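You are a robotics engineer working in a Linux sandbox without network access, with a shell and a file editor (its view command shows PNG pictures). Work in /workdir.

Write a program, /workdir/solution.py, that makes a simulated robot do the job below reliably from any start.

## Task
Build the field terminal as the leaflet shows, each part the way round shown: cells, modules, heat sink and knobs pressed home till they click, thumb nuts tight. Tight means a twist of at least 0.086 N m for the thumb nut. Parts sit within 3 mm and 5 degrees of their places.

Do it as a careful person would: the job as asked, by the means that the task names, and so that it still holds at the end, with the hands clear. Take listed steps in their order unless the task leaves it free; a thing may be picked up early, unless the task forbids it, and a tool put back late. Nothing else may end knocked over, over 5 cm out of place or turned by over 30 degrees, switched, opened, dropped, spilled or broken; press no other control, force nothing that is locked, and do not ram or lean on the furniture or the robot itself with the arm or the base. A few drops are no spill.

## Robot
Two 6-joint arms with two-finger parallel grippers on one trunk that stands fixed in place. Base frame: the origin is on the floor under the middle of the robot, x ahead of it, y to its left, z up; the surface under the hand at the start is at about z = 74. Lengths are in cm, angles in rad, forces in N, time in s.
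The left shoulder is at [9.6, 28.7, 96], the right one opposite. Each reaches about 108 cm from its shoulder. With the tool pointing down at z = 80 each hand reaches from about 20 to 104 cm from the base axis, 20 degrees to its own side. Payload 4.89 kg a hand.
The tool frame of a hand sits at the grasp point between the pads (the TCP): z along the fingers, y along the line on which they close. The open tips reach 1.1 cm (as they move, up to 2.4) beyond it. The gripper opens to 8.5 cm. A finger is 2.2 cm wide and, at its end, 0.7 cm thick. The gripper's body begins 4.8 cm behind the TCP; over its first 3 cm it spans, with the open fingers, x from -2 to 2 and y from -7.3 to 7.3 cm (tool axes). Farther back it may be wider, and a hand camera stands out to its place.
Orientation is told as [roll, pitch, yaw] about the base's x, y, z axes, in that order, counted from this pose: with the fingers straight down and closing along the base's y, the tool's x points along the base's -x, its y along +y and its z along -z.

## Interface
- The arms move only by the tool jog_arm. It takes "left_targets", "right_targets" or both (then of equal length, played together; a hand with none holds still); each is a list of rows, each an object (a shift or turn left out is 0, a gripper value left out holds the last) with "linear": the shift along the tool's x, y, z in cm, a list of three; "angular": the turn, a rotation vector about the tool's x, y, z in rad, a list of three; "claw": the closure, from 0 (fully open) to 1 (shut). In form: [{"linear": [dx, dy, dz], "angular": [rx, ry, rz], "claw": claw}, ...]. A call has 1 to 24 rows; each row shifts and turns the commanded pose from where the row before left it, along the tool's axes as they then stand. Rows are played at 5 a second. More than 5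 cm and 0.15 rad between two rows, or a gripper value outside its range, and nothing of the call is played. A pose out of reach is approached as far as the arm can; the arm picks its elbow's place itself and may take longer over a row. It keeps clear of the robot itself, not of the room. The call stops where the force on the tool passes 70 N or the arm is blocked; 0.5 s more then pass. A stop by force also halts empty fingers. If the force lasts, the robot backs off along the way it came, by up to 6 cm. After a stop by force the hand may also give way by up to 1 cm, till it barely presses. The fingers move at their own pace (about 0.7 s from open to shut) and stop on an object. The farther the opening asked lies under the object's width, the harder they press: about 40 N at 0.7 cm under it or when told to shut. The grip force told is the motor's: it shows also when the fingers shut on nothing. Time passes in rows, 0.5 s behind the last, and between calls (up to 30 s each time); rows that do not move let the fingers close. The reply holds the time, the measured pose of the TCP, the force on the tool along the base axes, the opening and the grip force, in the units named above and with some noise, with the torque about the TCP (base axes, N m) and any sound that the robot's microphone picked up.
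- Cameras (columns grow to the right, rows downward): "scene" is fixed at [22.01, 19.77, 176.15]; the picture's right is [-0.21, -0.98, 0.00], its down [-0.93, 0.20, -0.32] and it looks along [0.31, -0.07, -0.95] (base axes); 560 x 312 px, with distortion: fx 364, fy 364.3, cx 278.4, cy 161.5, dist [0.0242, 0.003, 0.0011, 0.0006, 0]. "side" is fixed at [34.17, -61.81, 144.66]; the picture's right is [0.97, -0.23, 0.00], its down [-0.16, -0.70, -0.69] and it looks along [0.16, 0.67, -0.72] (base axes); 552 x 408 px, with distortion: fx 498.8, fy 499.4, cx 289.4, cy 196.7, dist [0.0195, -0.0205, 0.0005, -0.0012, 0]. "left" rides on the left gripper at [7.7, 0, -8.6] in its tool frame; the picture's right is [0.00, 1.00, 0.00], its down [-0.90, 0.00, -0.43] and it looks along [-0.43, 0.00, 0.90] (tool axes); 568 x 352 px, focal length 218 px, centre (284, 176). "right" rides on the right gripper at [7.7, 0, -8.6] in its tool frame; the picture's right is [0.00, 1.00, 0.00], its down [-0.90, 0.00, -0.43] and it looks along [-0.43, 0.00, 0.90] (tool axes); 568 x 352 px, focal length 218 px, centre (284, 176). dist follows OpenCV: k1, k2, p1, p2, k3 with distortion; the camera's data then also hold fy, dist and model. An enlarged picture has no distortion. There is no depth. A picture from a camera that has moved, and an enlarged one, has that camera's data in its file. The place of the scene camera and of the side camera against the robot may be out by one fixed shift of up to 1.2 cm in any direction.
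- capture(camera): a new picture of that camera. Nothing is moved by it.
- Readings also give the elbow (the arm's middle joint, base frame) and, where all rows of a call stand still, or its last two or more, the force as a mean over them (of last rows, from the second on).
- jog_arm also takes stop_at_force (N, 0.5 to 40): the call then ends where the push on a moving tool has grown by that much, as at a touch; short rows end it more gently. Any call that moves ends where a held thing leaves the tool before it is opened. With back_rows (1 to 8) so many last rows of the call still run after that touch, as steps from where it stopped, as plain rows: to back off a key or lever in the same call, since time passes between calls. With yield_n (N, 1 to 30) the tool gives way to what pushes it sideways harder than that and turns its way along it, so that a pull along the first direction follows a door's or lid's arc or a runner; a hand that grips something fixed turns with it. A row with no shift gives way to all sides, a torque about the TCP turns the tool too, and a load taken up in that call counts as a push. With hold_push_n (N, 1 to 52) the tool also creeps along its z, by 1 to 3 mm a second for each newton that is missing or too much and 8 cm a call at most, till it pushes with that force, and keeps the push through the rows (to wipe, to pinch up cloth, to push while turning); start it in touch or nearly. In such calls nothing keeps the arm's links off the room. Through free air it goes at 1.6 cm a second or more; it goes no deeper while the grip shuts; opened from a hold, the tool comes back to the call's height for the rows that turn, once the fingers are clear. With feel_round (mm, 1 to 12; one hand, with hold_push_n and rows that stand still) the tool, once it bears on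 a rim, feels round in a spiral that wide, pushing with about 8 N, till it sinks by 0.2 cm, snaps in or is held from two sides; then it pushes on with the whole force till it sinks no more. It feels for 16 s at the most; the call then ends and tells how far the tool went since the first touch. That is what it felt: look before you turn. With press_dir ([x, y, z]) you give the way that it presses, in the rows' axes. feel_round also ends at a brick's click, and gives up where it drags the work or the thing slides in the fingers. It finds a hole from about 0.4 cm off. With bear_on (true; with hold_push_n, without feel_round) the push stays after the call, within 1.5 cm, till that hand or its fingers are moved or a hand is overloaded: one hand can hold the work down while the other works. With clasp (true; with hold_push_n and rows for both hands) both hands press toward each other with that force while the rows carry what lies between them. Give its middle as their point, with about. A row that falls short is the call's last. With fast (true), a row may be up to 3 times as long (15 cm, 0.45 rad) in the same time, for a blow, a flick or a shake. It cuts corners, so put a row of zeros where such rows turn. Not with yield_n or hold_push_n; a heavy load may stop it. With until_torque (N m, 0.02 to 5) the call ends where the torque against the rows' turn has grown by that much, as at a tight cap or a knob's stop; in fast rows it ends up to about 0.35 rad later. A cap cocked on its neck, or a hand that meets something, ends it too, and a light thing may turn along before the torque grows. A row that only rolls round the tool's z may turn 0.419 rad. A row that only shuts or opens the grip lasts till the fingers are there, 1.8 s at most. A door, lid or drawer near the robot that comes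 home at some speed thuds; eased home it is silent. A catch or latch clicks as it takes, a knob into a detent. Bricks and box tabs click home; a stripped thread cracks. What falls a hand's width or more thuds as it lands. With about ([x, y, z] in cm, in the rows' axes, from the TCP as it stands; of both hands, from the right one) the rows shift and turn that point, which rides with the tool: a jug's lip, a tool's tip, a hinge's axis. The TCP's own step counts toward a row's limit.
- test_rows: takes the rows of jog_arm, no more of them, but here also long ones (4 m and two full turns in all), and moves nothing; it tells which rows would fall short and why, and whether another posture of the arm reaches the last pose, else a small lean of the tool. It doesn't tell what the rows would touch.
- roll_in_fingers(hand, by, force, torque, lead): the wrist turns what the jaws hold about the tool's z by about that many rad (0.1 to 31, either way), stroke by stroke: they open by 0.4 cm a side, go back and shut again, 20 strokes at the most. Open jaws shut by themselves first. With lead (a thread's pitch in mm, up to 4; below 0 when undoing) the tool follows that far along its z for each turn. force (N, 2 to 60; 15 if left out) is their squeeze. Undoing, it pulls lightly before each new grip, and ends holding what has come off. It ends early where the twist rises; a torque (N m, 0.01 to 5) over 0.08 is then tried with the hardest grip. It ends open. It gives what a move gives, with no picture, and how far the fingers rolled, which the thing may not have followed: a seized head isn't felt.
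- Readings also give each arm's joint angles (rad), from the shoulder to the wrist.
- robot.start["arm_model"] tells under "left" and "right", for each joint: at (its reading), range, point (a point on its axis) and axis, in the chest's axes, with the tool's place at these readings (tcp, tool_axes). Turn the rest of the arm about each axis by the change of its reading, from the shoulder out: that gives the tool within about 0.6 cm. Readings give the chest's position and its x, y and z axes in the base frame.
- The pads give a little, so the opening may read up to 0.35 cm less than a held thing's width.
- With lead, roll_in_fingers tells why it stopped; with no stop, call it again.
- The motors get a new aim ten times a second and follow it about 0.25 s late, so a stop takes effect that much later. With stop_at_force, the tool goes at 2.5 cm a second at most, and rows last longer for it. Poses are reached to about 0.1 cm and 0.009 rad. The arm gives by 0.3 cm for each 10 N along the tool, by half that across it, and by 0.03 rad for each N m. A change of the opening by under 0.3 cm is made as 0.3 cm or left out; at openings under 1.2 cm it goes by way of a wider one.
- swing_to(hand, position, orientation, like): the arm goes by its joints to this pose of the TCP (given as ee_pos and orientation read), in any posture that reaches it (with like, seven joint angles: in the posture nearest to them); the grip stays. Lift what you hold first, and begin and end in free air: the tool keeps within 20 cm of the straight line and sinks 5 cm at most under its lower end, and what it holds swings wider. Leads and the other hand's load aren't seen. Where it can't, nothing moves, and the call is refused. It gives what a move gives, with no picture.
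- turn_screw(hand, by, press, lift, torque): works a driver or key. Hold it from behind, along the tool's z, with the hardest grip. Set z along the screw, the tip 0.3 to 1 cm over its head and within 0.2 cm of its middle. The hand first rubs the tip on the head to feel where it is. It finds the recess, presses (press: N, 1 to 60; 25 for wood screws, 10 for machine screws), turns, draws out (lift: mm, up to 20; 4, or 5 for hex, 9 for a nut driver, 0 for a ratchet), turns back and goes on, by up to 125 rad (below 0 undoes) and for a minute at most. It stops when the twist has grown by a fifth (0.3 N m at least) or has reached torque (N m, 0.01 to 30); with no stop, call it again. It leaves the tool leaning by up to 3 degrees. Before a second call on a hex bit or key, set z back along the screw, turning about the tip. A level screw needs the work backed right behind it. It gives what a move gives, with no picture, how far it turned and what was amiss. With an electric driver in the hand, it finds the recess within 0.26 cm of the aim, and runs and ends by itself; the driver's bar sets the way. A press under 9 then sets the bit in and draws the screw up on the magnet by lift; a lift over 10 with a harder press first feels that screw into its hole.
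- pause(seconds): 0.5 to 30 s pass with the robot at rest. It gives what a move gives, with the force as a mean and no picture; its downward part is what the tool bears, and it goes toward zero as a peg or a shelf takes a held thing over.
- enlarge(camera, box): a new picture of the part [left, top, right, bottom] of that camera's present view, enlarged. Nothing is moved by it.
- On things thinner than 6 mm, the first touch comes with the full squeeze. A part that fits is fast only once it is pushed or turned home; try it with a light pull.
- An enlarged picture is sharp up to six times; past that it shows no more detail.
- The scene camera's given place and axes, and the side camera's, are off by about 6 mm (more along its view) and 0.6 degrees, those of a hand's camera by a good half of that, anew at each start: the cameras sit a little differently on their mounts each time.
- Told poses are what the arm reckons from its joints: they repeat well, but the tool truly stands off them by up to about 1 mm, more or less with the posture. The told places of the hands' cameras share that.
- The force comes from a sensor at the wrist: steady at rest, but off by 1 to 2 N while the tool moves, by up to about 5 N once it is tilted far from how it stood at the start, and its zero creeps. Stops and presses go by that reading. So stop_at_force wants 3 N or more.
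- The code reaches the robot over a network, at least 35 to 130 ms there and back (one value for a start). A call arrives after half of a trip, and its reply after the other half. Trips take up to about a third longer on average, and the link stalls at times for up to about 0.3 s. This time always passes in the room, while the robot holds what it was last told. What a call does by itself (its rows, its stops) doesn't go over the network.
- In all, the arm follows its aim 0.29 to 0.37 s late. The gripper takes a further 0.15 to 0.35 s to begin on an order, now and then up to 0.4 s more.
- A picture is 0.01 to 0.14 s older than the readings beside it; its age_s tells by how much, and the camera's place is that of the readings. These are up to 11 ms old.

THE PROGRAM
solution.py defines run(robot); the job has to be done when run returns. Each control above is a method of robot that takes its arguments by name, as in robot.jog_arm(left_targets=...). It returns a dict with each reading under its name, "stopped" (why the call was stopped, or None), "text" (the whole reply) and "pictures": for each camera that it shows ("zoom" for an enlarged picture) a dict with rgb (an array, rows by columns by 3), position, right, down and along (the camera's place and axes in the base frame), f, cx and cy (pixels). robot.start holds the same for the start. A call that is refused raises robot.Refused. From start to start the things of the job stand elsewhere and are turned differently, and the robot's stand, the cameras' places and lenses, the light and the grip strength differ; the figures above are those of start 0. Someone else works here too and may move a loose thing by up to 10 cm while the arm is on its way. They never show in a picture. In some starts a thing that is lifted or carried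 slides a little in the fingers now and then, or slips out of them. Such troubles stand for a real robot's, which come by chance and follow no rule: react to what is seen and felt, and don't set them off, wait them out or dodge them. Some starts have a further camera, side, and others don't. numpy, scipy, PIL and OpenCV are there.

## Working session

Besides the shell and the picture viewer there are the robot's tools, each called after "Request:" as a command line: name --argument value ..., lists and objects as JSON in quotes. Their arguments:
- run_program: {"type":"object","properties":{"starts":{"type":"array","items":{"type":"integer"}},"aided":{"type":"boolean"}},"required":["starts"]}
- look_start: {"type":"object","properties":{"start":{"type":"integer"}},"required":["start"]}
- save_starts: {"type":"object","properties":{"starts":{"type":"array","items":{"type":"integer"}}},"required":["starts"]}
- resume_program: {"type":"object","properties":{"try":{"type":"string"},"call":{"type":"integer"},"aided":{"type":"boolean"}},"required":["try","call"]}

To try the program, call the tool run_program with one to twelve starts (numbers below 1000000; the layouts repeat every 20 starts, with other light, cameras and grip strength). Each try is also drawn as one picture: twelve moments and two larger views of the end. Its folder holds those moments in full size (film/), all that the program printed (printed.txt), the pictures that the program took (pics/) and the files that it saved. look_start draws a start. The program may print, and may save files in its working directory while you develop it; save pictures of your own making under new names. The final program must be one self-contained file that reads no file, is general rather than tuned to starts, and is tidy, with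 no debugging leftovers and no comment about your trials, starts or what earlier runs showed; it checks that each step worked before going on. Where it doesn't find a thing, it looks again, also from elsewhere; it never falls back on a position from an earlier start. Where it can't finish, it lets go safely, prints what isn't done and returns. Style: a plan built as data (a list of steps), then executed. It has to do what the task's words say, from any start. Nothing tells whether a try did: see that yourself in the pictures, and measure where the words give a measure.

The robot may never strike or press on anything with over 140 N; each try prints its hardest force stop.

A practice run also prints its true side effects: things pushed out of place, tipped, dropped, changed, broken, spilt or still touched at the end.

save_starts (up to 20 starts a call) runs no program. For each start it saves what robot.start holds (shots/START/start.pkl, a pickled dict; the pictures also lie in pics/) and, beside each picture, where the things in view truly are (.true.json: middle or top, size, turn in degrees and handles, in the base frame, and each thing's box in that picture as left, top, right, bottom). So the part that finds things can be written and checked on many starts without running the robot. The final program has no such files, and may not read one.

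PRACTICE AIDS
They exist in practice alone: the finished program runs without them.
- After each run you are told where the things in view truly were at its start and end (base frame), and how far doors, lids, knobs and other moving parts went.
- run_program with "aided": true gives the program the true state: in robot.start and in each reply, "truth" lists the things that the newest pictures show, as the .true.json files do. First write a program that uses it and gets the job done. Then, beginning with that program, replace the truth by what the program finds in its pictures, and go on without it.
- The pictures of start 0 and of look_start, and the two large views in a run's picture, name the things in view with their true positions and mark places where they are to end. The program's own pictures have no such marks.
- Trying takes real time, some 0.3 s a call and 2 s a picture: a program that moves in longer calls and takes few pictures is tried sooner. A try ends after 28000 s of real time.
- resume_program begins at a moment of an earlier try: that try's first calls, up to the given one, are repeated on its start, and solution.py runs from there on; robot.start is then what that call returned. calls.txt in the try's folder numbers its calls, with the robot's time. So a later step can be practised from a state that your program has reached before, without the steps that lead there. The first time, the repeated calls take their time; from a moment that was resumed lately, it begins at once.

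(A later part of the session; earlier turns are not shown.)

Request:
run_program --starts '[71,72,73,74,75,76,77,78,79,81]'

```text
start 71: the program ran to its end; ended at 1564 s after 567 calls; force stops 0; side effects: none; picture: runs/021_start71/film.png
truly, at the start (base frame, cm): terminal case middle [54.9, -3.1, 76.6], turned 92.0 degrees; round speaker middle [79.4, -25.1, 74.6], turned 176.0 degrees; keyboard unit middle [53.7, -19.4, 74.5], turned -85.0 degrees; display unit middle [35.6, -20.5, 74.4], turned 75.0 degrees; face plate middle [61.8, 13.5, 75.5], turned -97.0 degrees; battery cell middle [46.9, -16.3, 74.9], turned 92.0 degrees; battery cell middle [70.5, -17.3, 74.9], turned -67.0 degrees; processor module middle [73.4, -27.4, 74.5], turned -148.0 degrees; heat sink middle [78.9, -9.7, 74.6], turned 30.0 degrees; radio module middle [78.5, -15.8, 74.5], turned 47.0 degrees; thumb nut middle [43.9, 7.1, 74.5], turned 61.0 degrees; thumb nut middle [70.0, 37.2, 74.5], turned -87.0 degrees; thumb nut middle [73.0, -4.9, 74.5], turned 88.0 degrees; thumb nut middle [56.6, 25.4, 74.5], turned 6.0 degrees; encoder knob middle [76.9, 12.7, 74.7], turned -93.0 degrees; encoder knob middle [60.6, 25.1, 74.7], turned 179.0 degrees
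truly, at the end (base frame, cm): terminal case middle [54.8, -3.0, 76.6], turned 93.0 degrees; round speaker middle [54.5, -2.9, 75.2], turned 179.0 degrees; keyboard unit middle [58.9, -2.7, 77.2], turned 93.0 degrees; display unit middle [50.7, -3.2, 77.1], turned 93.0 degrees; face plate middle [54.7, -3.0, 77.9], turned 93.0 degrees; battery cell middle [57.9, -2.8, 75.6], turned 93.0 degrees; battery cell middle [61.0, -2.6, 75.6], turned 93.0 degrees; processor module middle [50.1, -5.5, 75.1], turned 93.0 degrees; heat sink middle [50.1, -5.2, 76.0], turned 3.0 degrees; radio module middle [49.8, -0.4, 75.1], turned 93.0 degrees; thumb nut middle [62.2, 2.9, 78.8], turned 57.0 degrees; thumb nut middle [47.3, -8.8, 78.8], turned -171.0 degrees; thumb nut middle [62.8, -8.0, 78.8], turned 65.0 degrees; thumb nut middle [46.7, 2.0, 78.8], turned -45.0 degrees; encoder knob middle [54.5, 1.1, 79.0], turned -124.0 degrees; encoder knob middle [55.0, -7.1, 79.0], turned 151.0 degrees
The terminal is built.

start 72: the program ran to its end; ended at 1607 s after 570 calls; force stops 0; side effects: none; picture: runs/021_start72/film.png
truly, at the start (base frame, cm): terminal case middle [57.9, 11.5, 76.6], turned -94.0 degrees; round speaker middle [73.2, 14.5, 74.6], turned 127.0 degrees; keyboard unit middle [51.4, -6.5, 74.5], turned -129.0 degrees; display unit middle [70.7, -6.4, 74.4], turned -81.0 degrees; face plate middle [58.7, 32.8, 75.5], turned -80.0 degrees; battery cell middle [36.5, -7.2, 74.9], turned 113.0 degrees; battery cell middle [75.5, -16.4, 74.9], turned 149.0 degrees; processor module middle [39.2, -15.3, 74.5], turned -146.0 degrees; heat sink middle [39.3, 9.1, 74.6], turned 87.0 degrees; radio module middle [73.9, 8.5,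 74.5], turned -23.0 degrees; thumb nut middle [73.1, 33.7, 74.5], turned -101.0 degrees; thumb nut middle [37.3, 17.5, 74.5], turned -149.0 degrees; thumb nut middle [42.6, 34.7, 74.5], turned 58.0 degrees; thumb nut middle [73.6, 27.3, 74.5], turned -136.0 degrees; encoder knob middle [66.3, 46.9, 74.7], turned -162.0 degrees; encoder knob middle [72.6, 46.2, 74.7], turned -85.0 degrees
truly, at the end (base frame, cm): terminal case middle [57.7, 12.0, 76.6], turned -95.0 degrees; round speaker middle [58.0, 12.0, 75.2], turned 122.0 degrees; keyboard unit middle [53.6, 12.3, 77.2], turned -95.0 degrees; display unit middle [61.8, 11.6, 77.1], turned -95.0 degrees; face plate middle [57.7, 12.0, 77.9], turned -95.0 degrees; battery cell middle [51.5, 12.5, 75.6], turned -95.0 degrees; battery cell middle [54.6, 12.3, 75.6], turned -95.0 degrees; processor module middle [62.6, 13.9, 75.1], turned -95.0 degrees; heat sink middle [62.6, 13.6, 76.0], turned 85.0 degrees; radio module middle [62.2, 8.8, 75.1], turned -95.0 degrees; thumb nut middle [64.9, 5.9, 78.8], turned -161.0 degrees; thumb nut middle [49.5, 7.2, 78.8], turned 167.0 degrees; thumb nut middle [65.9, 16.8, 78.8], turned 14.0 degrees; thumb nut middle [50.4, 18.1, 78.8], turned 178.0 degrees; encoder knob middle [58.0, 16.1, 79.0], turned 180.0 degrees; encoder knob middle [57.3, 7.9, 79.0], turned -117.0 degrees
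The terminal is built.

start 73: the program ran to its end; ended at 1846 s after 772 calls; force stops 0; side effects: none; picture: runs/021_start73/film.png
truly, at the start (base frame, cm): terminal case middle [68.5, 1.3, 76.6], turned -90.0 degrees; round speaker middle [78.5, -27.8, 74.6], turned 75.0 degrees; keyboard unit middle [46.6, -1.4, 74.5], turned 91.0 degrees; display unit middle [73.8, -16.5, 74.4], turned -73.0 degrees; face plate middle [71.1, 18.2, 75.5], turned -94.0 degrees; battery cell middle [86.7, -24.4, 74.9], turned 56.0 degrees; battery cell middle [54.8, -33.0, 74.9], turned -165.0 degrees; processor module middle [58.3, -12.9, 74.5], turned 8.0 degrees; heat sink middle [83.9, -5.1, 74.6], turned 142.0 degrees; radio module middle [50.0, -24.4, 74.5], turned -114.0 degrees; thumb nut middle [43.4, 8.7, 74.5], turned 13.0 degrees; thumb nut middle [83.3, 26.9, 74.5], turned -131.0 degrees; thumb nut middle [42.2, 19.7, 74.5], turned -135.0 degrees; thumb nut middle [53.7, -1.0, 74.5], turned -30.0 degrees; encoder knob middle [56.8, 9.0, 74.7], turned 64.0 degrees; encoder knob middle [52.9, 24.8, 74.7], turned -9.0 degrees
truly, at the end (base frame, cm): terminal case middle [68.1, 1.6, 76.6], turned -87.0 degrees; round speaker middle [68.4, 1.7, 75.2], turned 123.0 degrees; keyboard unit middle [64.0, 1.4, 77.2], turned -87.0 degrees; display unit middle [72.1, 1.8, 77.1], turned 93.0 degrees; face plate middle [68.1, 1.6, 77.9], turned -87.0 degrees; battery cell middle [65.0, 1.5, 75.6], turned -87.0 degrees; battery cell middle [61.9, 1.3, 75.6], turned -87.0 degrees; processor module middle [72.8, 4.2, 75.1], turned -87.0 degrees; heat sink middle [72.8, 3.9, 76.0], turned -177.0 degrees; radio module middle [73.0, -0.9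, 75.1], turned -87.0 degrees; thumb nut middle [75.5, 7.5, 78.8], turned -17.0 degrees; thumb nut middle [76.1, -3.4, 78.8], turned -167.0 degrees; thumb nut middle [60.6, -4.2, 78.8], turned -169.0 degrees; thumb nut middle [60.1, 6.7, 78.8], turned -74.0 degrees; encoder knob middle [67.9, 5.7, 79.0], turned 101.0 degrees; encoder knob middle [68.3, -2.4, 79.0], turned -37.0 degrees
Fitting the knob 2: the knob 2 does not go in.
Fitting the knob 2: the knob 2 does not go in.
The terminal is built.

start 74: the program ran to its end; ended at 1574 s after 579 calls; force stops 0; side effects: none; picture: runs/021_start74/film.png
truly, at the start (base frame, cm): terminal case middle [64.2, 17.3, 76.6], turned -94.0 degrees; round speaker middle [78.6, 25.7, 74.6], turned 175.0 degrees; keyboard unit middle [58.7, 2.3, 74.5], turned -71.0 degrees; display unit middle [70.3, -7.8, 74.4], turned -172.0 degrees; face plate middle [64.8, 34.6, 75.5], turned -96.0 degrees; battery cell middle [64.8, -20.1, 74.9], turned -61.0 degrees; battery cell middle [44.9, 5.5, 74.9], turned -132.0 degrees; processor module middle [49.5, 25.6, 74.5], turned 15.0 degrees; heat sink middle [50.7, -6.0, 74.6], turned -71.0 degrees; radio module middle [81.0, -13.1, 74.5], turned -149.0 degrees; thumb nut middle [45.0, 35.5, 74.5], turned 77.0 degrees; thumb nut middle [77.8, 35.2, 74.5], turned -82.0 degrees; thumb nut middle [78.1, 16.5, 74.5], turned -17.0 degrees; thumb nut middle [43.9, 39.7, 74.5], turned 157.0 degrees; encoder knob middle [70.0, 55.7, 74.7], turned -126.0 degrees; encoder knob middle [78.6, 10.8, 74.7], turned -159.0 degrees
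truly, at the end (base frame, cm): terminal case middle [64.0, 17.5, 76.6], turned -95.0 degrees; round speaker middle [64.3, 17.5, 75.2], turned 170.0 degrees; keyboard unit middle [59.9, 17.9, 77.2], turned -95.0 degrees; display unit middle [68.1, 17.2, 77.1], turned -95.0 degrees; face plate middle [64.0, 17.5, 77.9], turned -95.0 degrees; battery cell middle [57.8, 18.0, 75.6], turned -95.0 degrees; battery cell middle [60.9, 17.8, 75.6], turned -95.0 degrees; processor module middle [69.0, 19.4, 75.1], turned -95.0 degrees; heat sink middle [68.9, 19.1, 76.0], turned -95.0 degrees; radio module middle [68.5, 14.3, 75.1], turned -95.0 degrees; thumb nut middle [72.2, 22.3, 78.8], turned 127.0 degrees; thumb nut middle [56.7, 23.6, 78.8], turned -105.0 degrees; thumb nut middle [71.2, 11.4, 78.8], turned -49.0 degrees; thumb nut middle [55.8, 12.8, 78.8], turned 131.0 degrees; encoder knob middle [64.3, 21.6, 79.0], turned -161.0 degrees; encoder knob middle [63.6, 13.4, 79.0], turned -150.0 degrees
Fitting the keyboard: the right arm was stopped: stopped in row 4 (right hand): the held thing left the tool; the commanded pose is now the measured one.
The terminal is built.

start 75: the program ran to its end; ended at 960 s after 513 calls; force stops 0; side effects: none; picture: runs/021_start75/film.png
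truly, at the start (base frame, cm): terminal case middle [69.5, -3.1, 76.6], turned -97.0 degrees; round speaker middle [86.2, -29.7, 74.6], turned -39.0 degrees; keyboard unit middle [52.4, -2.4, 74.5], turned -67.0 degrees; display unit middle [78.4, -19.2, 74.4], turned 92.0 degrees; face plate middle [66.2, 15.1, 75.5], turned -91.0 degrees; battery cell middle [64.8, -19.8, 74.9], turned -48.0 degrees; battery cell middle [82.7, 0.6, 74.9], turned -104.0 degrees; processor module middle [79.0, -30.8, 74.5], turned 164.0 degrees; heat sink middle [88.9, -35.0, 74.6], turned 120.0 degrees; radio module middle [73.1, -39.5, 74.5], turned 146.0 degrees; thumb nut middle [53.7, 14.4, 74.5], turned -40.0 degrees; thumb nut middle [66.2, 28.3, 74.5], turned -170.0 degrees; thumb nut middle [89.5, 19.1, 74.5], turned 127.0 degrees; thumb nut middle [79.6, 11.5, 74.5], turned 15.0 degrees; encoder knob middle [82.5, 26.6, 74.7], turned -34.0 degrees; encoder knob middle [76.1, 26.3, 74.7], turned 41.0 degrees
truly, at the end (base frame, cm): terminal case middle [68.3, -1.8, 76.6], turned -103.0 degrees; round speaker middle [68.6, -1.8, 75.2], turned -53.0 degrees; keyboard unit middle [64.3, -0.9, 77.2], turned -104.0 degrees; display unit middle [72.3, -2.7, 77.1], turned 76.0 degrees; face plate middle [68.4, -1.8, 77.9], turned -104.0 degrees; battery cell middle [62.3, -0.4, 75.6], turned -104.0 degrees; battery cell middle [65.3, -1.1, 75.6], turned -104.0 degrees; processor module middle [73.5, -0.7, 75.1], turned -104.0 degrees; heat sink middle [73.4, -1.0, 76.0], turned -103.0 degrees; radio module middle [72.3, -5.6, 75.1], turned -104.0 degrees; thumb nut middle [53.7, 14.4, 74.5], turned -40.0 degrees; thumb nut middle [66.2, 28.3, 74.5], turned -170.0 degrees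; thumb nut middle [89.5, 19.1, 74.5], turned 127.0 degrees; thumb nut middle [79.6, 11.5, 74.5], turned 15.0 degrees; encoder knob middle [82.5, 26.6, 74.7], turned -34.0 degrees; encoder knob middle [55.5, 5.0, 74.7], turned -12.0 degrees
Fitting the back cell: the right arm was stopped: stopped in row 7 (right hand): the held thing left the tool; the commanded pose is now the measured one.
Fitting the face plate: the left arm was stopped: stopped in row 15 (left hand): the held thing left the tool; the commanded pose is now the measured one.
Fitting the knob 1: the knob 1 does not click.
Fitting the knob 1: the knob 1 does not click.
Fitting the knob 1: the knob 1 does not click.
Fitting the knob 1: the knob 1 does not click.
Fitting the knob 1: the knob 1 does not click.
Fitting the knob 1: the knob 1 does not click.
Fitting the knob 1: the knob 1 does not click.
Fitting the knob 1: the knob 1 does not click.
Fitting the knob 1: the knob 1 does not click.
Stopped: the knob 1 could not be fitted.
Not done: knob 1, knob 2, thumb nut 1, thumb nut 2, thumb nut 3, thumb nut 4

start 76: the program ran to its end; ended at 1743 s after 629 calls; force stops 0; side effects: none; picture: runs/021_start76/film.png
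truly, at the start (base frame, cm): terminal case middle [64.2, 2.4, 76.6], turned -83.0 degrees; round speaker middle [77.6, -15.5, 74.6], turned 85.0 degrees; keyboard unit middle [47.4, 9.8, 74.5], turned 90.0 degrees; display unit middle [51.0, -14.1, 74.4], turned 24.0 degrees; face plate middle [62.1, 19.9, 75.5], turned -90.0 degrees; battery cell middle [87.5, -27.9, 74.9], turned -18.0 degrees; battery cell middle [64.1, -34.9, 74.9], turned 127.0 degrees; processor module middle [71.4, -18.8, 74.5], turned -14.0 degrees; heat sink middle [69.7, -12.6, 74.6], turned 174.0 degrees; radio module middle [54.1, -36.1, 74.5], turned 124.0 degrees; thumb nut middle [68.9, 37.9, 74.5], turned 95.0 degrees; thumb nut middle [78.9, 16.8, 74.5], turned 13.0 degrees; thumb nut middle [87.8, 24.7, 74.5], turned 53.0 degrees; thumb nut middle [75.6, 27.8, 74.5], turned 41.0 degrees; encoder knob middle [44.5, 23.6, 74.7], turned -161.0 degrees; encoder knob middle [62.1, 31.8, 74.7], turned 36.0 degrees
truly, at the end (base frame, cm): terminal case middle [64.1, 2.6, 76.6], turned -83.0 degrees; round speaker middle [64.4, 2.6, 75.2], turned 92.0 degrees; keyboard unit middle [60.0, 2.1, 77.2], turned -83.0 degrees; display unit middle [68.2, 3.1, 77.1], turned 97.0 degrees; face plate middle [64.0, 2.6, 77.9], turned -83.0 degrees; battery cell middle [61.0, 2.2, 75.6], turned -83.0 degrees; battery cell middle [57.9, 1.8, 75.6], turned -83.0 degrees; processor module middle [68.5, 5.5, 75.1], turned -83.0 degrees; heat sink middle [68.6, 5.2, 76.0], turned 97.0 degrees; radio module middle [69.2, 0.4, 75.1], turned -84.0 degrees; thumb nut middle [57.0, -3.8, 78.8], turned 23.0 degrees; thumb nut middle [72.4, -1.9, 78.8], turned -27.0 degrees; thumb nut middle [71.1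, 8.9, 78.8], turned 44.0 degrees; thumb nut middle [55.7, 7.1, 78.8], turned -10.0 degrees; encoder knob middle [63.6, 6.7, 79.0], turned 180.0 degrees; encoder knob middle [64.6, -1.5, 79.0], turned 9.0 degrees
The terminal is built.

start 77: the program ran to its end; ended at 1623 s after 590 calls; force stops 0; side effects: none; picture: runs/021_start77/film.png
truly, at the start (base frame, cm): terminal case middle [66.7, 0.9, 76.6], turned -79.0 degrees; round speaker middle [53.9, -10.8, 74.6], turned 35.0 degrees; keyboard unit middle [75.5, -11.9, 74.5], turned -178.0 degrees; display unit middle [46.0, -18.8, 74.4], turned 112.0 degrees; face plate middle [65.2, 20.8, 75.5], turned -81.0 degrees; battery cell middle [67.0, -12.2, 74.9], turned 86.0 degrees; battery cell middle [56.8, -34.9, 74.9], turned 9.0 degrees; processor module middle [59.7, -12.9, 74.5], turned 161.0 degrees; heat sink middle [80.1, 3.4, 74.6], turned 71.0 degrees; radio module middle [77.8, -24.1, 74.5], turned -15.0 degrees; thumb nut middle [80.5, 22.7, 74.5], turned 162.0 degrees; thumb nut middle [92.5, 26.0, 74.5], turned 151.0 degrees; thumb nut middle [45.5, 15.8, 74.5], turned 25.0 degrees; thumb nut middle [83.9, 28.0, 74.5], turned 53.0 degrees; encoder knob middle [66.6, 33.2, 74.7], turned -5.0 degrees; encoder knob middle [40.1, 23.5, 74.7], turned 127.0 degrees
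truly, at the end (base frame, cm): terminal case middle [66.6, 0.8, 76.6], turned -79.0 degrees; round speaker middle [67.0, 0.9, 75.2], turned 31.0 degrees; keyboard unit middle [62.6, 0.0, 77.2], turned -79.0 degrees; display unit middle [70.6, 1.6, 77.1], turned -79.0 degrees; face plate middle [66.7, 0.8, 77.9], turned -78.0 degrees; battery cell middle [63.6, 0.2, 75.6], turned -79.0 degrees; processor module middle [70.9, 4.0, 75.1], turned -79.0 degrees; heat sink middle [70.9, 3.7, 76.0], turned 101.0 degrees; radio module middle [71.9, -1.0, 75.1], turned -78.0 degrees; thumb nut middle [75.3, -3.0, 78.8], turned 122.0 degrees; thumb nut middle [60.1, -6.1, 78.8], turned 153.0 degrees; thumb nut middle [73.1, 7.7, 78.8], turned -14.0 degrees; thumb nut middle [57.9, 4.6, 78.8], turned 105.0 degrees; encoder knob middle [67.4, -3.2, 79.0], turned -25.0 degrees; encoder knob middle [65.8, 4.8, 79.0], turned 124.0 degrees; yellow plug middle [53.8, -50.0, 74.6], turned 90.0 degrees
The terminal is built.

start 78: the program ran to its end; ended at 1648 s after 601 calls; force stops 0; side effects: none; picture: runs/021_start78/film.png
truly, at the start (base frame, cm): terminal case middle [55.7, -3.6, 76.6], turned 91.0 degrees; round speaker middle [70.2, -16.8, 74.6], turned -148.0 degrees; keyboard unit middle [49.9, -19.4, 74.5], turned 48.0 degrees; display unit middle [71.3, 3.2, 74.4], turned 108.0 degrees; face plate middle [55.9, 14.1, 75.5], turned -89.0 degrees; battery cell middle [43.6, -34.5, 74.9], turned -28.0 degrees; battery cell middle [38.9, -14.7, 74.9], turned 2.0 degrees; processor module middle [63.3, -34.7, 74.5], turned -131.0 degrees; heat sink middle [50.9, -41.6, 74.6], turned 178.0 degrees; radio module middle [66.2, -27.2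, 74.5], turned 152.0 degrees; thumb nut middle [71.8, 24.8, 74.5], turned -99.0 degrees; thumb nut middle [32.2, 2.5, 74.5], turned -141.0 degrees; thumb nut middle [67.6, 12.1, 74.5], turned 162.0 degrees; thumb nut middle [42.1, 15.8, 74.5], turned -172.0 degrees; encoder knob middle [59.9, -20.7, 74.7], turned 36.0 degrees; encoder knob middle [68.0, -7.3, 74.7], turned 60.0 degrees
truly, at the end (base frame, cm): terminal case middle [55.5, -3.5, 76.6], turned 91.0 degrees; round speaker middle [55.3, -3.5, 75.2], turned -148.0 degrees; keyboard unit middle [59.6, -3.4, 77.2], turned 91.0 degrees; display unit middle [51.4, -3.5, 77.1], turned 91.0 degrees; face plate middle [55.5, -3.5, 77.9], turned 91.0 degrees; battery cell middle [61.7, -3.4, 75.6], turned 90.0 degrees; battery cell middle [58.6, -3.5, 75.6], turned 90.0 degrees; processor module middle [50.8, -5.9, 75.1], turned 91.0 degrees; heat sink middle [50.7, -5.6, 76.0], turned -179.0 degrees; radio module middle [50.7, -0.8, 75.1], turned 91.0 degrees; thumb nut middle [47.7, 1.9, 78.8], turned -156.0 degrees; thumb nut middle [47.8, -9.0, 78.8], turned -154.0 degrees; thumb nut middle [63.3, -8.9, 78.8], turned 169.0 degrees; thumb nut middle [63.2, 2.0, 78.8], turned 117.0 degrees; encoder knob middle [55.6, -7.6, 79.0], turned 53.0 degrees; encoder knob middle [55.5, 0.6, 79.0], turned 92.0 degrees
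The terminal is built.

start 79: the program ran to its end; ended at 537 s after 296 calls; force stops 0; side effects: none; picture: runs/021_start79/film.png
truly, at the start (base frame, cm): terminal case middle [66.9, 1.8, 76.6], turned -96.0 degrees; round speaker middle [43.6, -0.2, 74.6], turned 47.0 degrees; keyboard unit middle [61.5, -13.2, 74.5], turned 126.0 degrees; display unit middle [58.9, -35.1, 74.4], turned -2.0 degrees; face plate middle [59.3, 22.2, 75.5], turned -98.0 degrees; battery cell middle [47.3, -13.3, 74.9], turned 16.0 degrees; battery cell middle [50.6, 9.7, 74.9], turned 88.0 degrees; processor module middle [86.6, -27.9, 74.5], turned -4.0 degrees; heat sink middle [69.9, -22.7, 74.6], turned 59.0 degrees; radio module middle [71.2, -14.6, 74.5], turned 177.0 degrees; thumb nut middle [65.0, 40.5, 74.5], turned 145.0 degrees; thumb nut middle [55.1, 6.0, 74.5], turned -7.0 degrees; thumb nut middle [81.9, 29.1, 74.5], turned 56.0 degrees; thumb nut middle [65.2, 35.7, 74.5], turned 161.0 degrees; encoder knob middle [79.8, 22.1, 74.7], turned -91.0 degrees; encoder knob middle [79.4, 9.7, 74.7], turned 6.0 degrees
truly, at the end (base frame, cm): terminal case middle [67.0, 1.8, 76.6], turned -96.0 degrees; round speaker middle [43.6, -0.2, 74.6], turned 47.0 degrees; keyboard unit middle [61.5, -13.2, 74.5], turned 126.0 degrees; display unit middle [58.9, -35.1, 74.4], turned -2.0 degrees; face plate middle [59.3, 22.2, 75.5], turned -98.0 degrees; battery cell middle [47.3, -13.3, 74.9], turned 16.0 degrees; battery cell middle [50.6, 9.7, 74.9], turned 88.0 degrees; processor module middle [72.0, -11.0, 74.5], turned 2.0 degrees; heat sink middle [69.9, -22.7, 74.6], turned 59.0 degrees; radio module middle [71.4, -1.5, 75.1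], turned -97.0 degrees; thumb nut middle [65.0, 40.5, 74.5], turned 145.0 degrees; thumb nut middle [55.1, 6.0, 74.5], turned -7.0 degrees; thumb nut middle [81.9, 29.1, 74.5], turned 56.0 degrees; thumb nut middle [65.2, 35.7, 74.5], turned 161.0 degrees; encoder knob middle [79.8, 22.1, 74.7], turned -91.0 degrees; encoder knob middle [79.4, 9.7, 74.7], turned 6.0 degrees
Stopped: the processor module could not be gripped well.
Not done: processor module, front cell, back cell, speaker, heat sink, display, keyboard, face plate, knob 1, knob 2, thumb nut 1, thumb nut 2, thumb nut 3, thumb nut 4

start 81: the program ran to its end; ended at 2695 s after 1360 calls; force stops 0; side effects: none; picture: runs/021_start81/film.png
truly, at the start (base frame, cm): terminal case middle [66.6, 2.6, 76.6], turned -90.0 degrees; round speaker middle [51.9, -1.2, 74.6], turned 65.0 degrees; keyboard unit middle [75.8, -23.0, 74.5], turned -178.0 degrees; display unit middle [77.2, -9.3, 74.4], turned 175.0 degrees; face plate middle [68.5, 18.0, 75.5], turned -90.0 degrees; battery cell middle [52.1, -28.9, 74.9], turned -48.0 degrees; battery cell middle [57.9, -18.1, 74.9], turned -39.0 degrees; processor module middle [92.7, -28.9, 74.5], turned -4.0 degrees; heat sink middle [49.7, -8.3, 74.6], turned 49.0 degrees; radio module middle [80.7, 13.7, 74.5], turned -74.0 degrees; thumb nut middle [51.7, 7.8, 74.5], turned 12.0 degrees; thumb nut middle [53.9, 11.7, 74.5], turned 155.0 degrees; thumb nut middle [81.5, 20.4, 74.5], turned -87.0 degrees; thumb nut middle [68.1, 28.9, 74.5], turned 102.0 degrees; encoder knob middle [63.9, 31.5, 74.7], turned -9.0 degrees; encoder knob middle [51.7, 16.8, 74.7], turned 51.0 degrees
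truly, at the end (base frame, cm): terminal case middle [66.6, 2.6, 76.6], turned -90.0 degrees; round speaker middle [66.9, 2.6, 75.2], turned 50.0 degrees; keyboard unit middle [62.5, 2.6, 77.2], turned -90.0 degrees; display unit middle [70.7, 2.5, 77.1], turned -90.0 degrees; face plate middle [66.6, 2.5, 77.9], turned -91.0 degrees; battery cell middle [60.4, 2.6, 75.6], turned -90.0 degrees; battery cell middle [63.5, 2.6, 75.6], turned -90.0 degrees; processor module middle [71.4, 4.8, 75.1], turned -90.0 degrees; heat sink middle [71.4, 4.5, 76.0], turned 90.0 degrees; radio module middle [71.4, -0.3, 75.1], turned -90.0 degrees; thumb nut middle [51.7, 7.8, 74.5], turned 12.0 degrees; thumb nut middle [53.9, 11.7, 74.5], turned 155.0 degrees; thumb nut middle [81.4, 18.7, 74.5], turned -84.0 degrees; thumb nut middle [68.1, 28.9, 74.5], turned 102.0 degrees; encoder knob middle [66.6, 6.7, 79.0], turned -23.0 degrees; encoder knob middle [66.6, -1.5, 79.0], turned 94.0 degrees
Fitting the thumb nut 1: the left arm was stopped: stopped in row 4 (left hand): the held thing left the tool; the commanded pose is now the measured one.
Stopped: no thumb nut could be picked up.
Not done: thumb nut 1, thumb nut 2, thumb nut 3, thumb nut 4
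```

```bash
cd /workdir; ls runs/021_start75 runs/021_start75/film; ls runs/021_start75/pics | wc -l; head -5 runs/021_start75/calls.txt | cut -c1-300; cat /tmp/pp.py; cat dev/replay.py | head -80
```

```text
runs/021_start75:
calls.txt
film
film.png
pics
printed.txt
solution.py

runs/021_start75/film:
00_0s.png
01_35s.png
02_73s.png
03_113s.png
04_174s.png
05_250s.png
06_311s.png
07_432s.png
08_599s.png
09_738s.png
10_864s.png
11_960s.png
344
1 3.5 s jog_arm
2 6.2 s jog_arm
3 6.3 s enlarge
4 7.6 s jog_arm
5 7.6 s enlarge
import sys,glob,cv2,numpy as np,json
run=sys.argv[1]; ims=[]
for n in sys.argv[2:]:
    f=sorted(glob.glob(f'/workdir/runs/{run}/pics/{int(n):03d}_*.png'))[0]; im=cv2.resize(cv2.imread(f),(568,352)); cv2.putText(im,n,(5,20),0,.7,(0,255,255),2); ims.append(im)
if len(ims)%2: ims.append(ims[0]*0)
cv2.imwrite('/tmp/a.jpg',np.vstack([np.hstack(ims[i:i+2]) for i in range(0,len(ims),2)]))
"replays a logged run through the program that made it; stop(n) hands over the job at call n"
import sys,pickle,cv2,numpy as np,os,types
class Halt(BaseException): pass
def replay(run,until=10**9,hook=None):
    src=open(f'/workdir/runs/{run}/solution.py').read(); a=src.index('import pickle, time, traceback'); b=src.find('# practice only: lets')
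    src=src[:a]+(src[b:] if b>0 else '')
    M=types.ModuleType('sol'); sys.modules['sol']=M; G=M.__dict__; G['note']=G['note_stock']=lambda *a:None; G['six']=lambda p:np.zeros(6); exec(compile(src,'sol','exec'),G)
    start,L=pickle.load(open(f'/workdir/runs/{run}/log.pkl','rb'))
    class Fake:
        Refused=KeyError; n=0
        def __init__(s): s.start=start
        def __getattr__(s,name):
            def call(**k):
                if s.n>=until: raise Halt
                nm,kk,r=L[s.n]; s.n+=1; assert nm==name,(s.n,nm,name)
                r=dict(r); r['pictures']={c:{**p,'rgb':cv2.imdecode(p['rgb'],1),'n':s.n} for c,p in r['pictures'].items()}; return r
            return call
    V=G['View']; vi=V.__init__; J=[]; ji=G['Job'].__init__; F=Fake()
    def init(s,p,*a): vi(s,p,*a); s.n=p['n']; s.opening=J[0].hand.opening
    def jinit(s,r): ji(s,r); J.append(s)
    V.__init__=init; G['Job'].__init__=jinit
    if hook: hook(G,F,J,L)
    try: G['run'](F)
    except Halt: pass
    except Exception as e: print('ended',F.n,repr(e)[:200])
    return J[0],G,L
```

View /workdir/runs/021_start75/film.png

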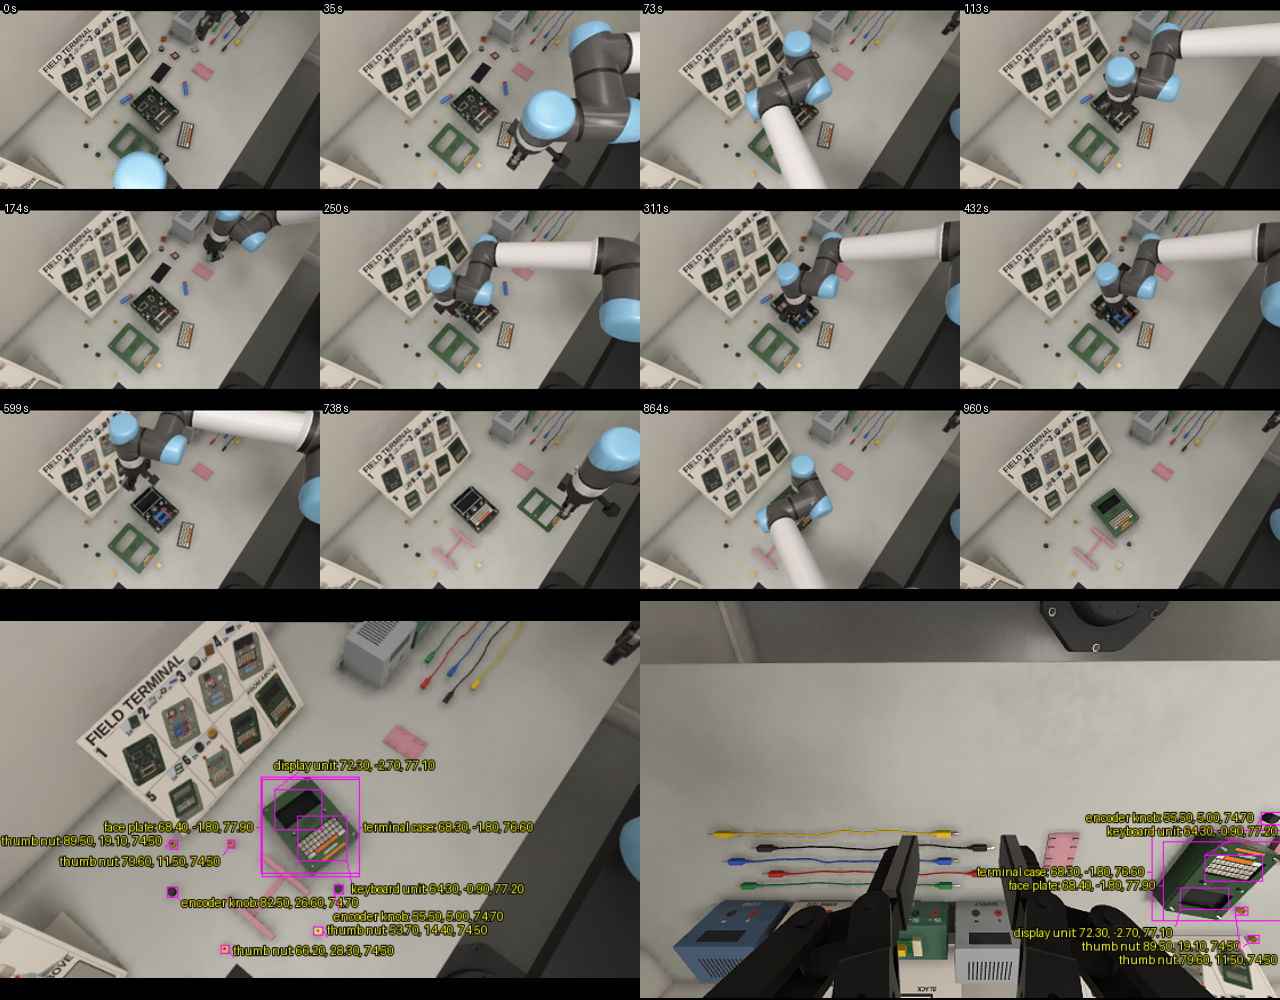

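```bash
cd /workdir; sed -n '440,515p' runs/021_start75/calls.txt | awk '{printf "%s:%s:%s  ", $1,$2,substr($4,1,3)} END{print ""}'; ls runs/021_start75/pics | grep png | tail -30 | tr '\n' ' '; cat runs/021_start75/pics/$(ls runs/021_start75/pics | grep json | tail -1)
```

```text
440:812.5:jog  441:812.5:enl  442:815.4:jog  443:820.7:jog  444:820.7:enl  445:821.0:enl  446:823.6:jog  447:824.9:jog  448:825.0:enl  449:825.2:enl  450:828.1:jog  451:830.4:jog  452:832.3:jog  453:834.2:jog  454:835.7:jog  455:835.7:enl  456:835.9:enl  457:838.5:jog  458:840.7:jog  459:843.0:jog  460:845.3:jog  461:847.2:jog  462:849.1:jog  463:851.0:jog  464:852.9:jog  465:854.8:jog  466:856.9:jog  467:858.8:jog  468:860.7:jog  469:862.6:jog  470:864.5:jog  471:866.5:jog  472:868.4:jog  473:870.3:jog  474:872.2:jog  475:874.1:jog  476:876.2:jog  477:878.1:jog  478:880.0:jog  479:881.9:jog  480:883.8:jog  481:885.9:jog  482:887.8:jog  483:889.7:jog  484:891.8:jog  485:893.7:jog  486:895.8:jog  487:897.7:jog  488:899.6:jog  489:901.5:jog  490:903.4:jog  491:905.4:jog  492:907.3:jog  493:909.2:jog  494:911.2:jog  495:913.0:jog  496:915.1:jog  497:917.0:jog  498:918.9:jog  499:920.8:jog  500:922.7:jog  501:924.8:jog  502:926.7:jog  503:928.6:jog  504:930.5:jog  505:932.4:jog  506:934.5:jog  507:935.8:jog  508:944.3:jog  509:947.6:jog  510:950.7:jog  511:952.6:jog  512:955.3:jog  513:959.6:jog  
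421_zoom.png 424_zoom.png 429_zoom.png 431_zoom.png 433_zoom.png 435_zoom.png 440_zoom.png 443_zoom.png 444_zoom.png 452_zoom.png 455_zoom.png 457_zoom.png 461_zoom.png 463_zoom.png 466_zoom.png 469_zoom.png 470_zoom.png 479_zoom.png 480_zoom.png 482_zoom.png 485_left.png 486_zoom.png 490_zoom.png 492_zoom.png 496_zoom.png 497_zoom.png 500_zoom.png 501_zoom.png 507_zoom.png 508_zoom.png {"position": [62.82, -2.32, 90.89], "right": [0.6143, 0.789, -0.0032], "down": [0.7112, -0.552, 0.4351], "along": [0.3416, -0.2696, -0.9004], "f": 218.2, "cx": 284.0, "cy": 176.0, "age_s": 0.093}
```

```bash
cd /workdir; python3 /tmp/pp.py 021_start75 486 492 496 497 500 501 507 508
```

```text
(no output)
```

View /tmp/a.jpg

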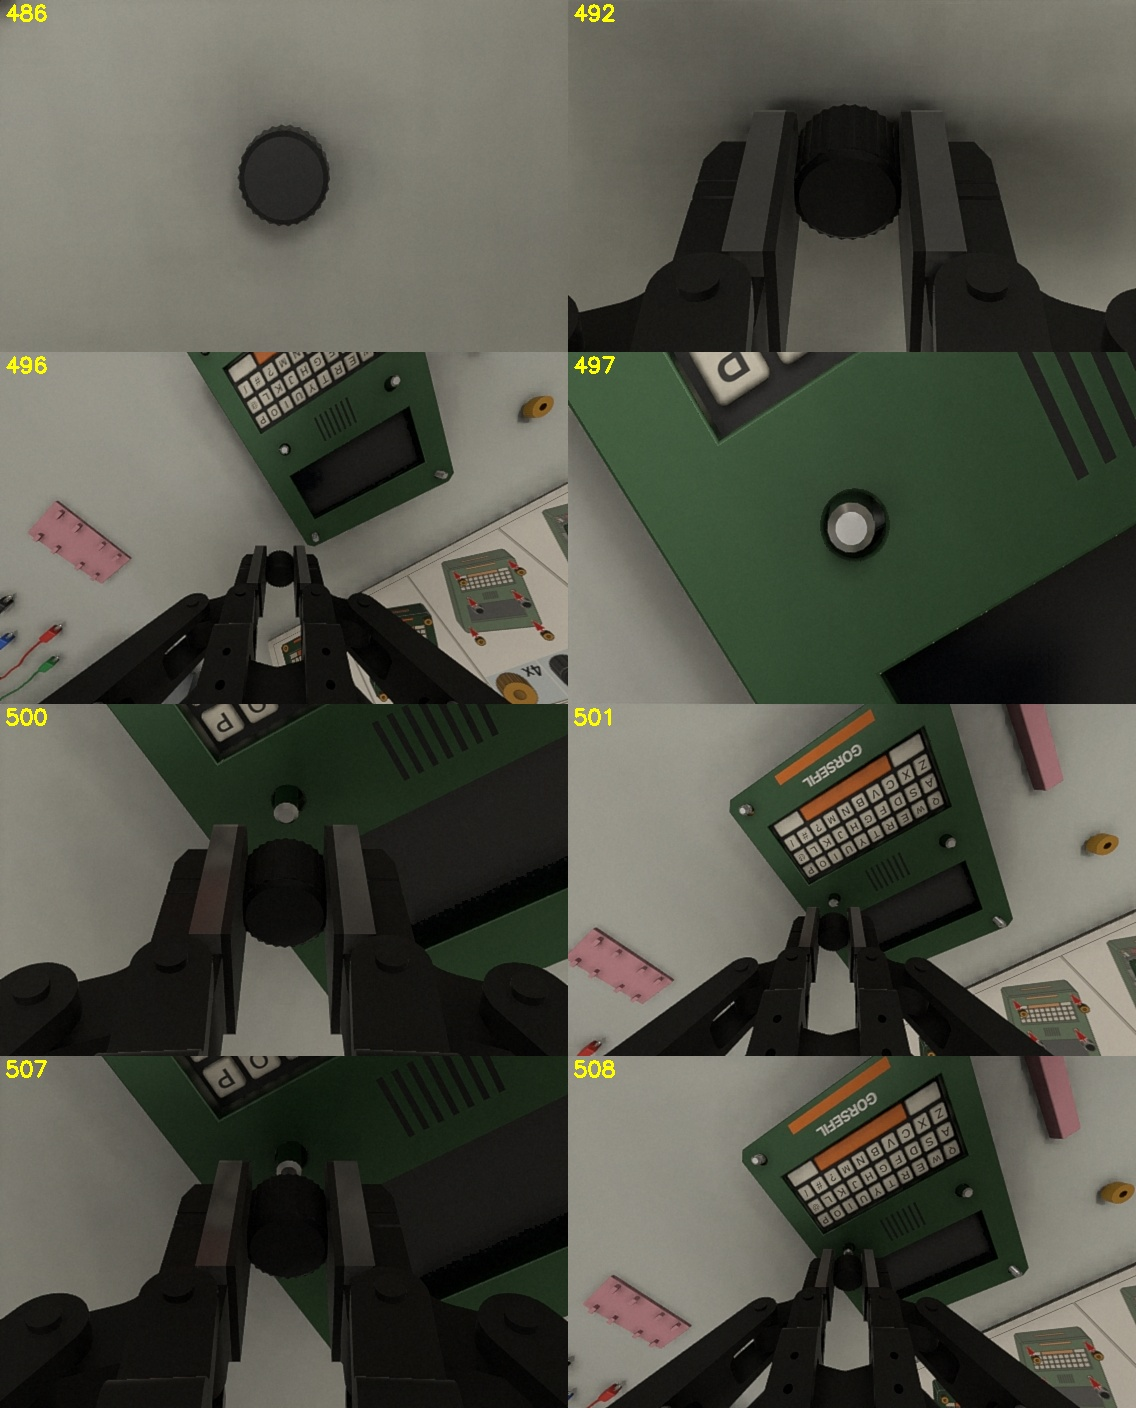

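```bash
cd /workdir; awk '{printf "%s:%s:%s ", $1,int($2),substr($4,1,1)} END{print ""}' runs/021_start79/calls.txt | cut -c900-; ls runs/021_start79/pics | grep png | tail -75 | tr '\n' ' ' | sed 's/_zoom.png//g'
```

```text
9:j 110:181:j 111:181:e 112:181:e 113:187:j 114:188:j 115:188:e 116:192:j 117:192:c 118:193:e 119:194:j 120:198:j 121:200:j 122:200:e 123:202:j 124:202:e 125:205:j 126:210:j 127:213:j 128:218:j 129:220:j 130:222:j 131:224:j 132:224:c 133:224:e 134:226:j 135:230:j 136:232:j 137:232:e 138:234:j 139:234:e 140:237:j 141:238:j 142:242:j 143:245:j 144:247:j 145:250:j 146:252:j 147:252:c 148:252:e 149:253:j 150:257:j 151:260:j 152:260:e 153:262:j 154:262:e 155:265:j 156:266:j 157:270:j 158:274:j 159:276:j 160:278:j 161:280:j 162:280:c 163:280:e 164:282:j 165:286:j 166:288:j 167:288:e 168:290:j 169:290:e 170:293:j 171:294:j 172:298:j 173:302:j 174:304:j 175:306:j 176:308:j 177:308:c 178:308:e 179:310:j 180:314:j 181:316:j 182:316:e 183:318:j 184:319:e 185:321:j 186:323:j 187:326:j 188:330:j 189:332:j 190:335:j 191:336:j 192:336:c 193:337:e 194:338:j 195:342:j 196:345:j 197:345:e 198:347:j 199:347:e 200:350:j 201:351:j 202:354:j 203:358:j 204:360:j 205:363:j 206:365:j 207:365:c 208:365:e 209:366:j 210:371:j 211:373:j 212:373:e 213:375:j 214:375:e 215:378:j 216:379:j 217:383:j 218:387:j 219:389:j 220:391:j 221:393:j 222:393:c 223:393:e 224:395:j 225:399:j 226:401:j 227:401:e 228:403:j 229:403:e 230:406:j 231:408:j 232:411:j 233:415:j 234:417:j 235:420:j 236:421:j 237:421:c 238:421:e 239:423:j 240:427:j 241:429:j 242:429:e 243:431:j 244:431:e 245:434:j 246:436:j 247:439:j 248:443:j 249:445:j 250:447:j 251:449:j 252:449:c 253:449:e 254:451:j 255:455:j 256:457:j 257:457:e 258:459:j 259:459:e 260:462:j 261:463:j 262:467:j 263:471:j 264:473:j 265:475:j 266:477:j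 267:477:c 268:477:e 269:479:j 270:483:j 271:485:j 272:485:e 273:487:j 274:488:e 275:490:j 276:492:j 277:495:j 278:499:j 279:501:j 280:504:j 281:505:j 282:505:c 283:505:e 284:507:j 285:511:j 286:514:j 287:514:e 288:516:j 289:516:e 290:519:j 291:520:j 292:524:j 293:528:j 294:530:j 295:532:j 296:537:j 
059 061 063 066 070 073 075 078 080 083 087 090 092 095 097 100 104 106_right.png 107 112 115 118 122 123 135 136 140 142_right.png 143 148 150 160_right.png 161 165 167 177_right.png 178 182 185 194_right.png 195 199 201 210_right.png 211 216 218 227_right.png 228 232 234 243_right.png 244 249 251 260_right.png 261 265 267 276_right.png 277 281 283 292_right.png 293 297 299 308_right.png 309 313 316 324_right.png 325 330 332 
```

View /workdir/runs/021_start79/film.png

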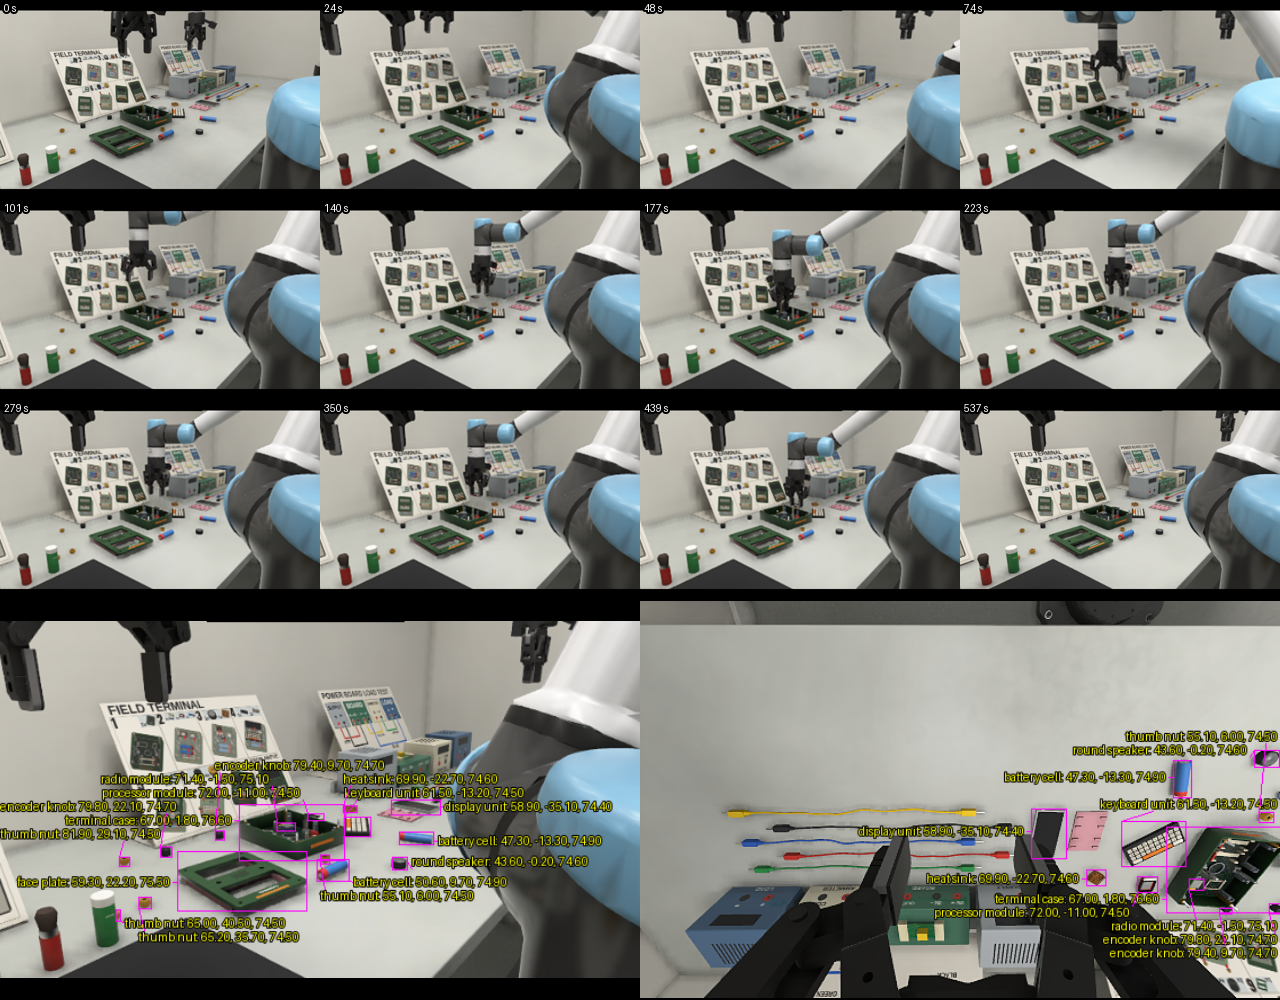

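```bash
cd /workdir; awk '{printf "%s:%s:%s ", $1,int($2),substr($4,1,1)} END{print ""}' runs/021_start81/calls.txt | tr ' ' '\n' | sed -n '405,560p' | tr '\n' ' '; echo; ls runs/021_start81/pics | grep png | sort -n | awk -F_ '$1>440 && $1<700' | tr '\n' ' ' | sed 's/_zoom.png//g'
```

```text
405:715:j 406:717:j 407:718:j 408:718:e 409:719:e 410:721:j 411:721:e 412:725:j 413:725:c 414:725:e 415:726:j 416:730:j 417:733:j 418:733:e 419:735:j 420:735:e 421:738:j 422:742:j 423:742:e 424:742:e 425:745:j 426:746:j 427:746:e 428:746:e 429:749:j 430:751:j 431:755:j 432:757:j 433:758:j 434:761:j 435:763:j 436:764:j 437:764:e 438:765:e 439:767:j 440:767:e 441:770:j 442:770:c 443:770:e 444:772:j 445:776:j 446:778:j 447:778:e 448:780:j 449:780:e 450:783:j 451:784:j 452:787:j 453:787:e 454:791:j 455:791:e 456:793:j 457:793:e 458:796:j 459:796:e 460:803:j 461:803:e 462:806:j 463:806:e 464:808:j 465:808:e 466:815:j 467:815:e 468:818:j 469:818:e 470:820:j 471:820:e 472:826:j 473:827:e 474:829:j 475:829:e 476:831:j 477:832:e 478:840:j 479:845:j 480:845:e 481:850:j 482:854:j 483:854:e 484:857:j 485:857:e 486:859:j 487:859:e 488:867:j 489:872:j 490:872:e 491:877:j 492:880:j 493:880:e 494:883:j 495:883:e 496:885:j 497:885:e 498:894:j 499:894:e 500:897:j 501:897:e 502:899:j 503:899:e 504:902:j 505:902:e 506:909:j 507:909:e 508:912:j 509:912:e 510:914:j 511:914:e 512:921:j 513:921:e 514:926:j 515:930:j 516:932:j 517:932:e 518:935:j 519:938:j 520:938:e 521:940:j 522:940:e 523:943:j 524:943:e 525:950:j 526:954:j 527:957:j 528:957:e 529:959:j 530:961:j 531:964:j 532:966:j 533:967:e 534:969:j 535:969:e 536:971:j 537:972:e 538:982:j 539:986:j 540:989:j 541:989:e 542:991:j 543:996:j 544:997:e 545:999:j 546:999:e 547:1001:j 548:1002:e 549:1008:j 550:1008:e 551:1011:j 552:1011:e 553:1014:j 554:1014:e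 555:1016:j 556:1016:e 557:1023:j 558:1023:e 559:1025:j 560:1025:e 
442 443 446 447 456 457 459 461_left.png 462 466 468 471 472 475 476 486 487 489 491_left.png 492 496 498 502 504 506 509 511 513 515 517 519 521 523 525 527 531 534 536 538 541 544 546 549 551 553 555 557 559 561 563 565 570 573 575 577 581 586 588 590 595 598 600 602 604 606 608 610 612 614 616 619 621 623 625 627 629 632 635 637 639 643 646 648 650 652 654 656 658 660 662 664 666 668 670 674 677 679 681 683 685 687 689 691 693 699 
```

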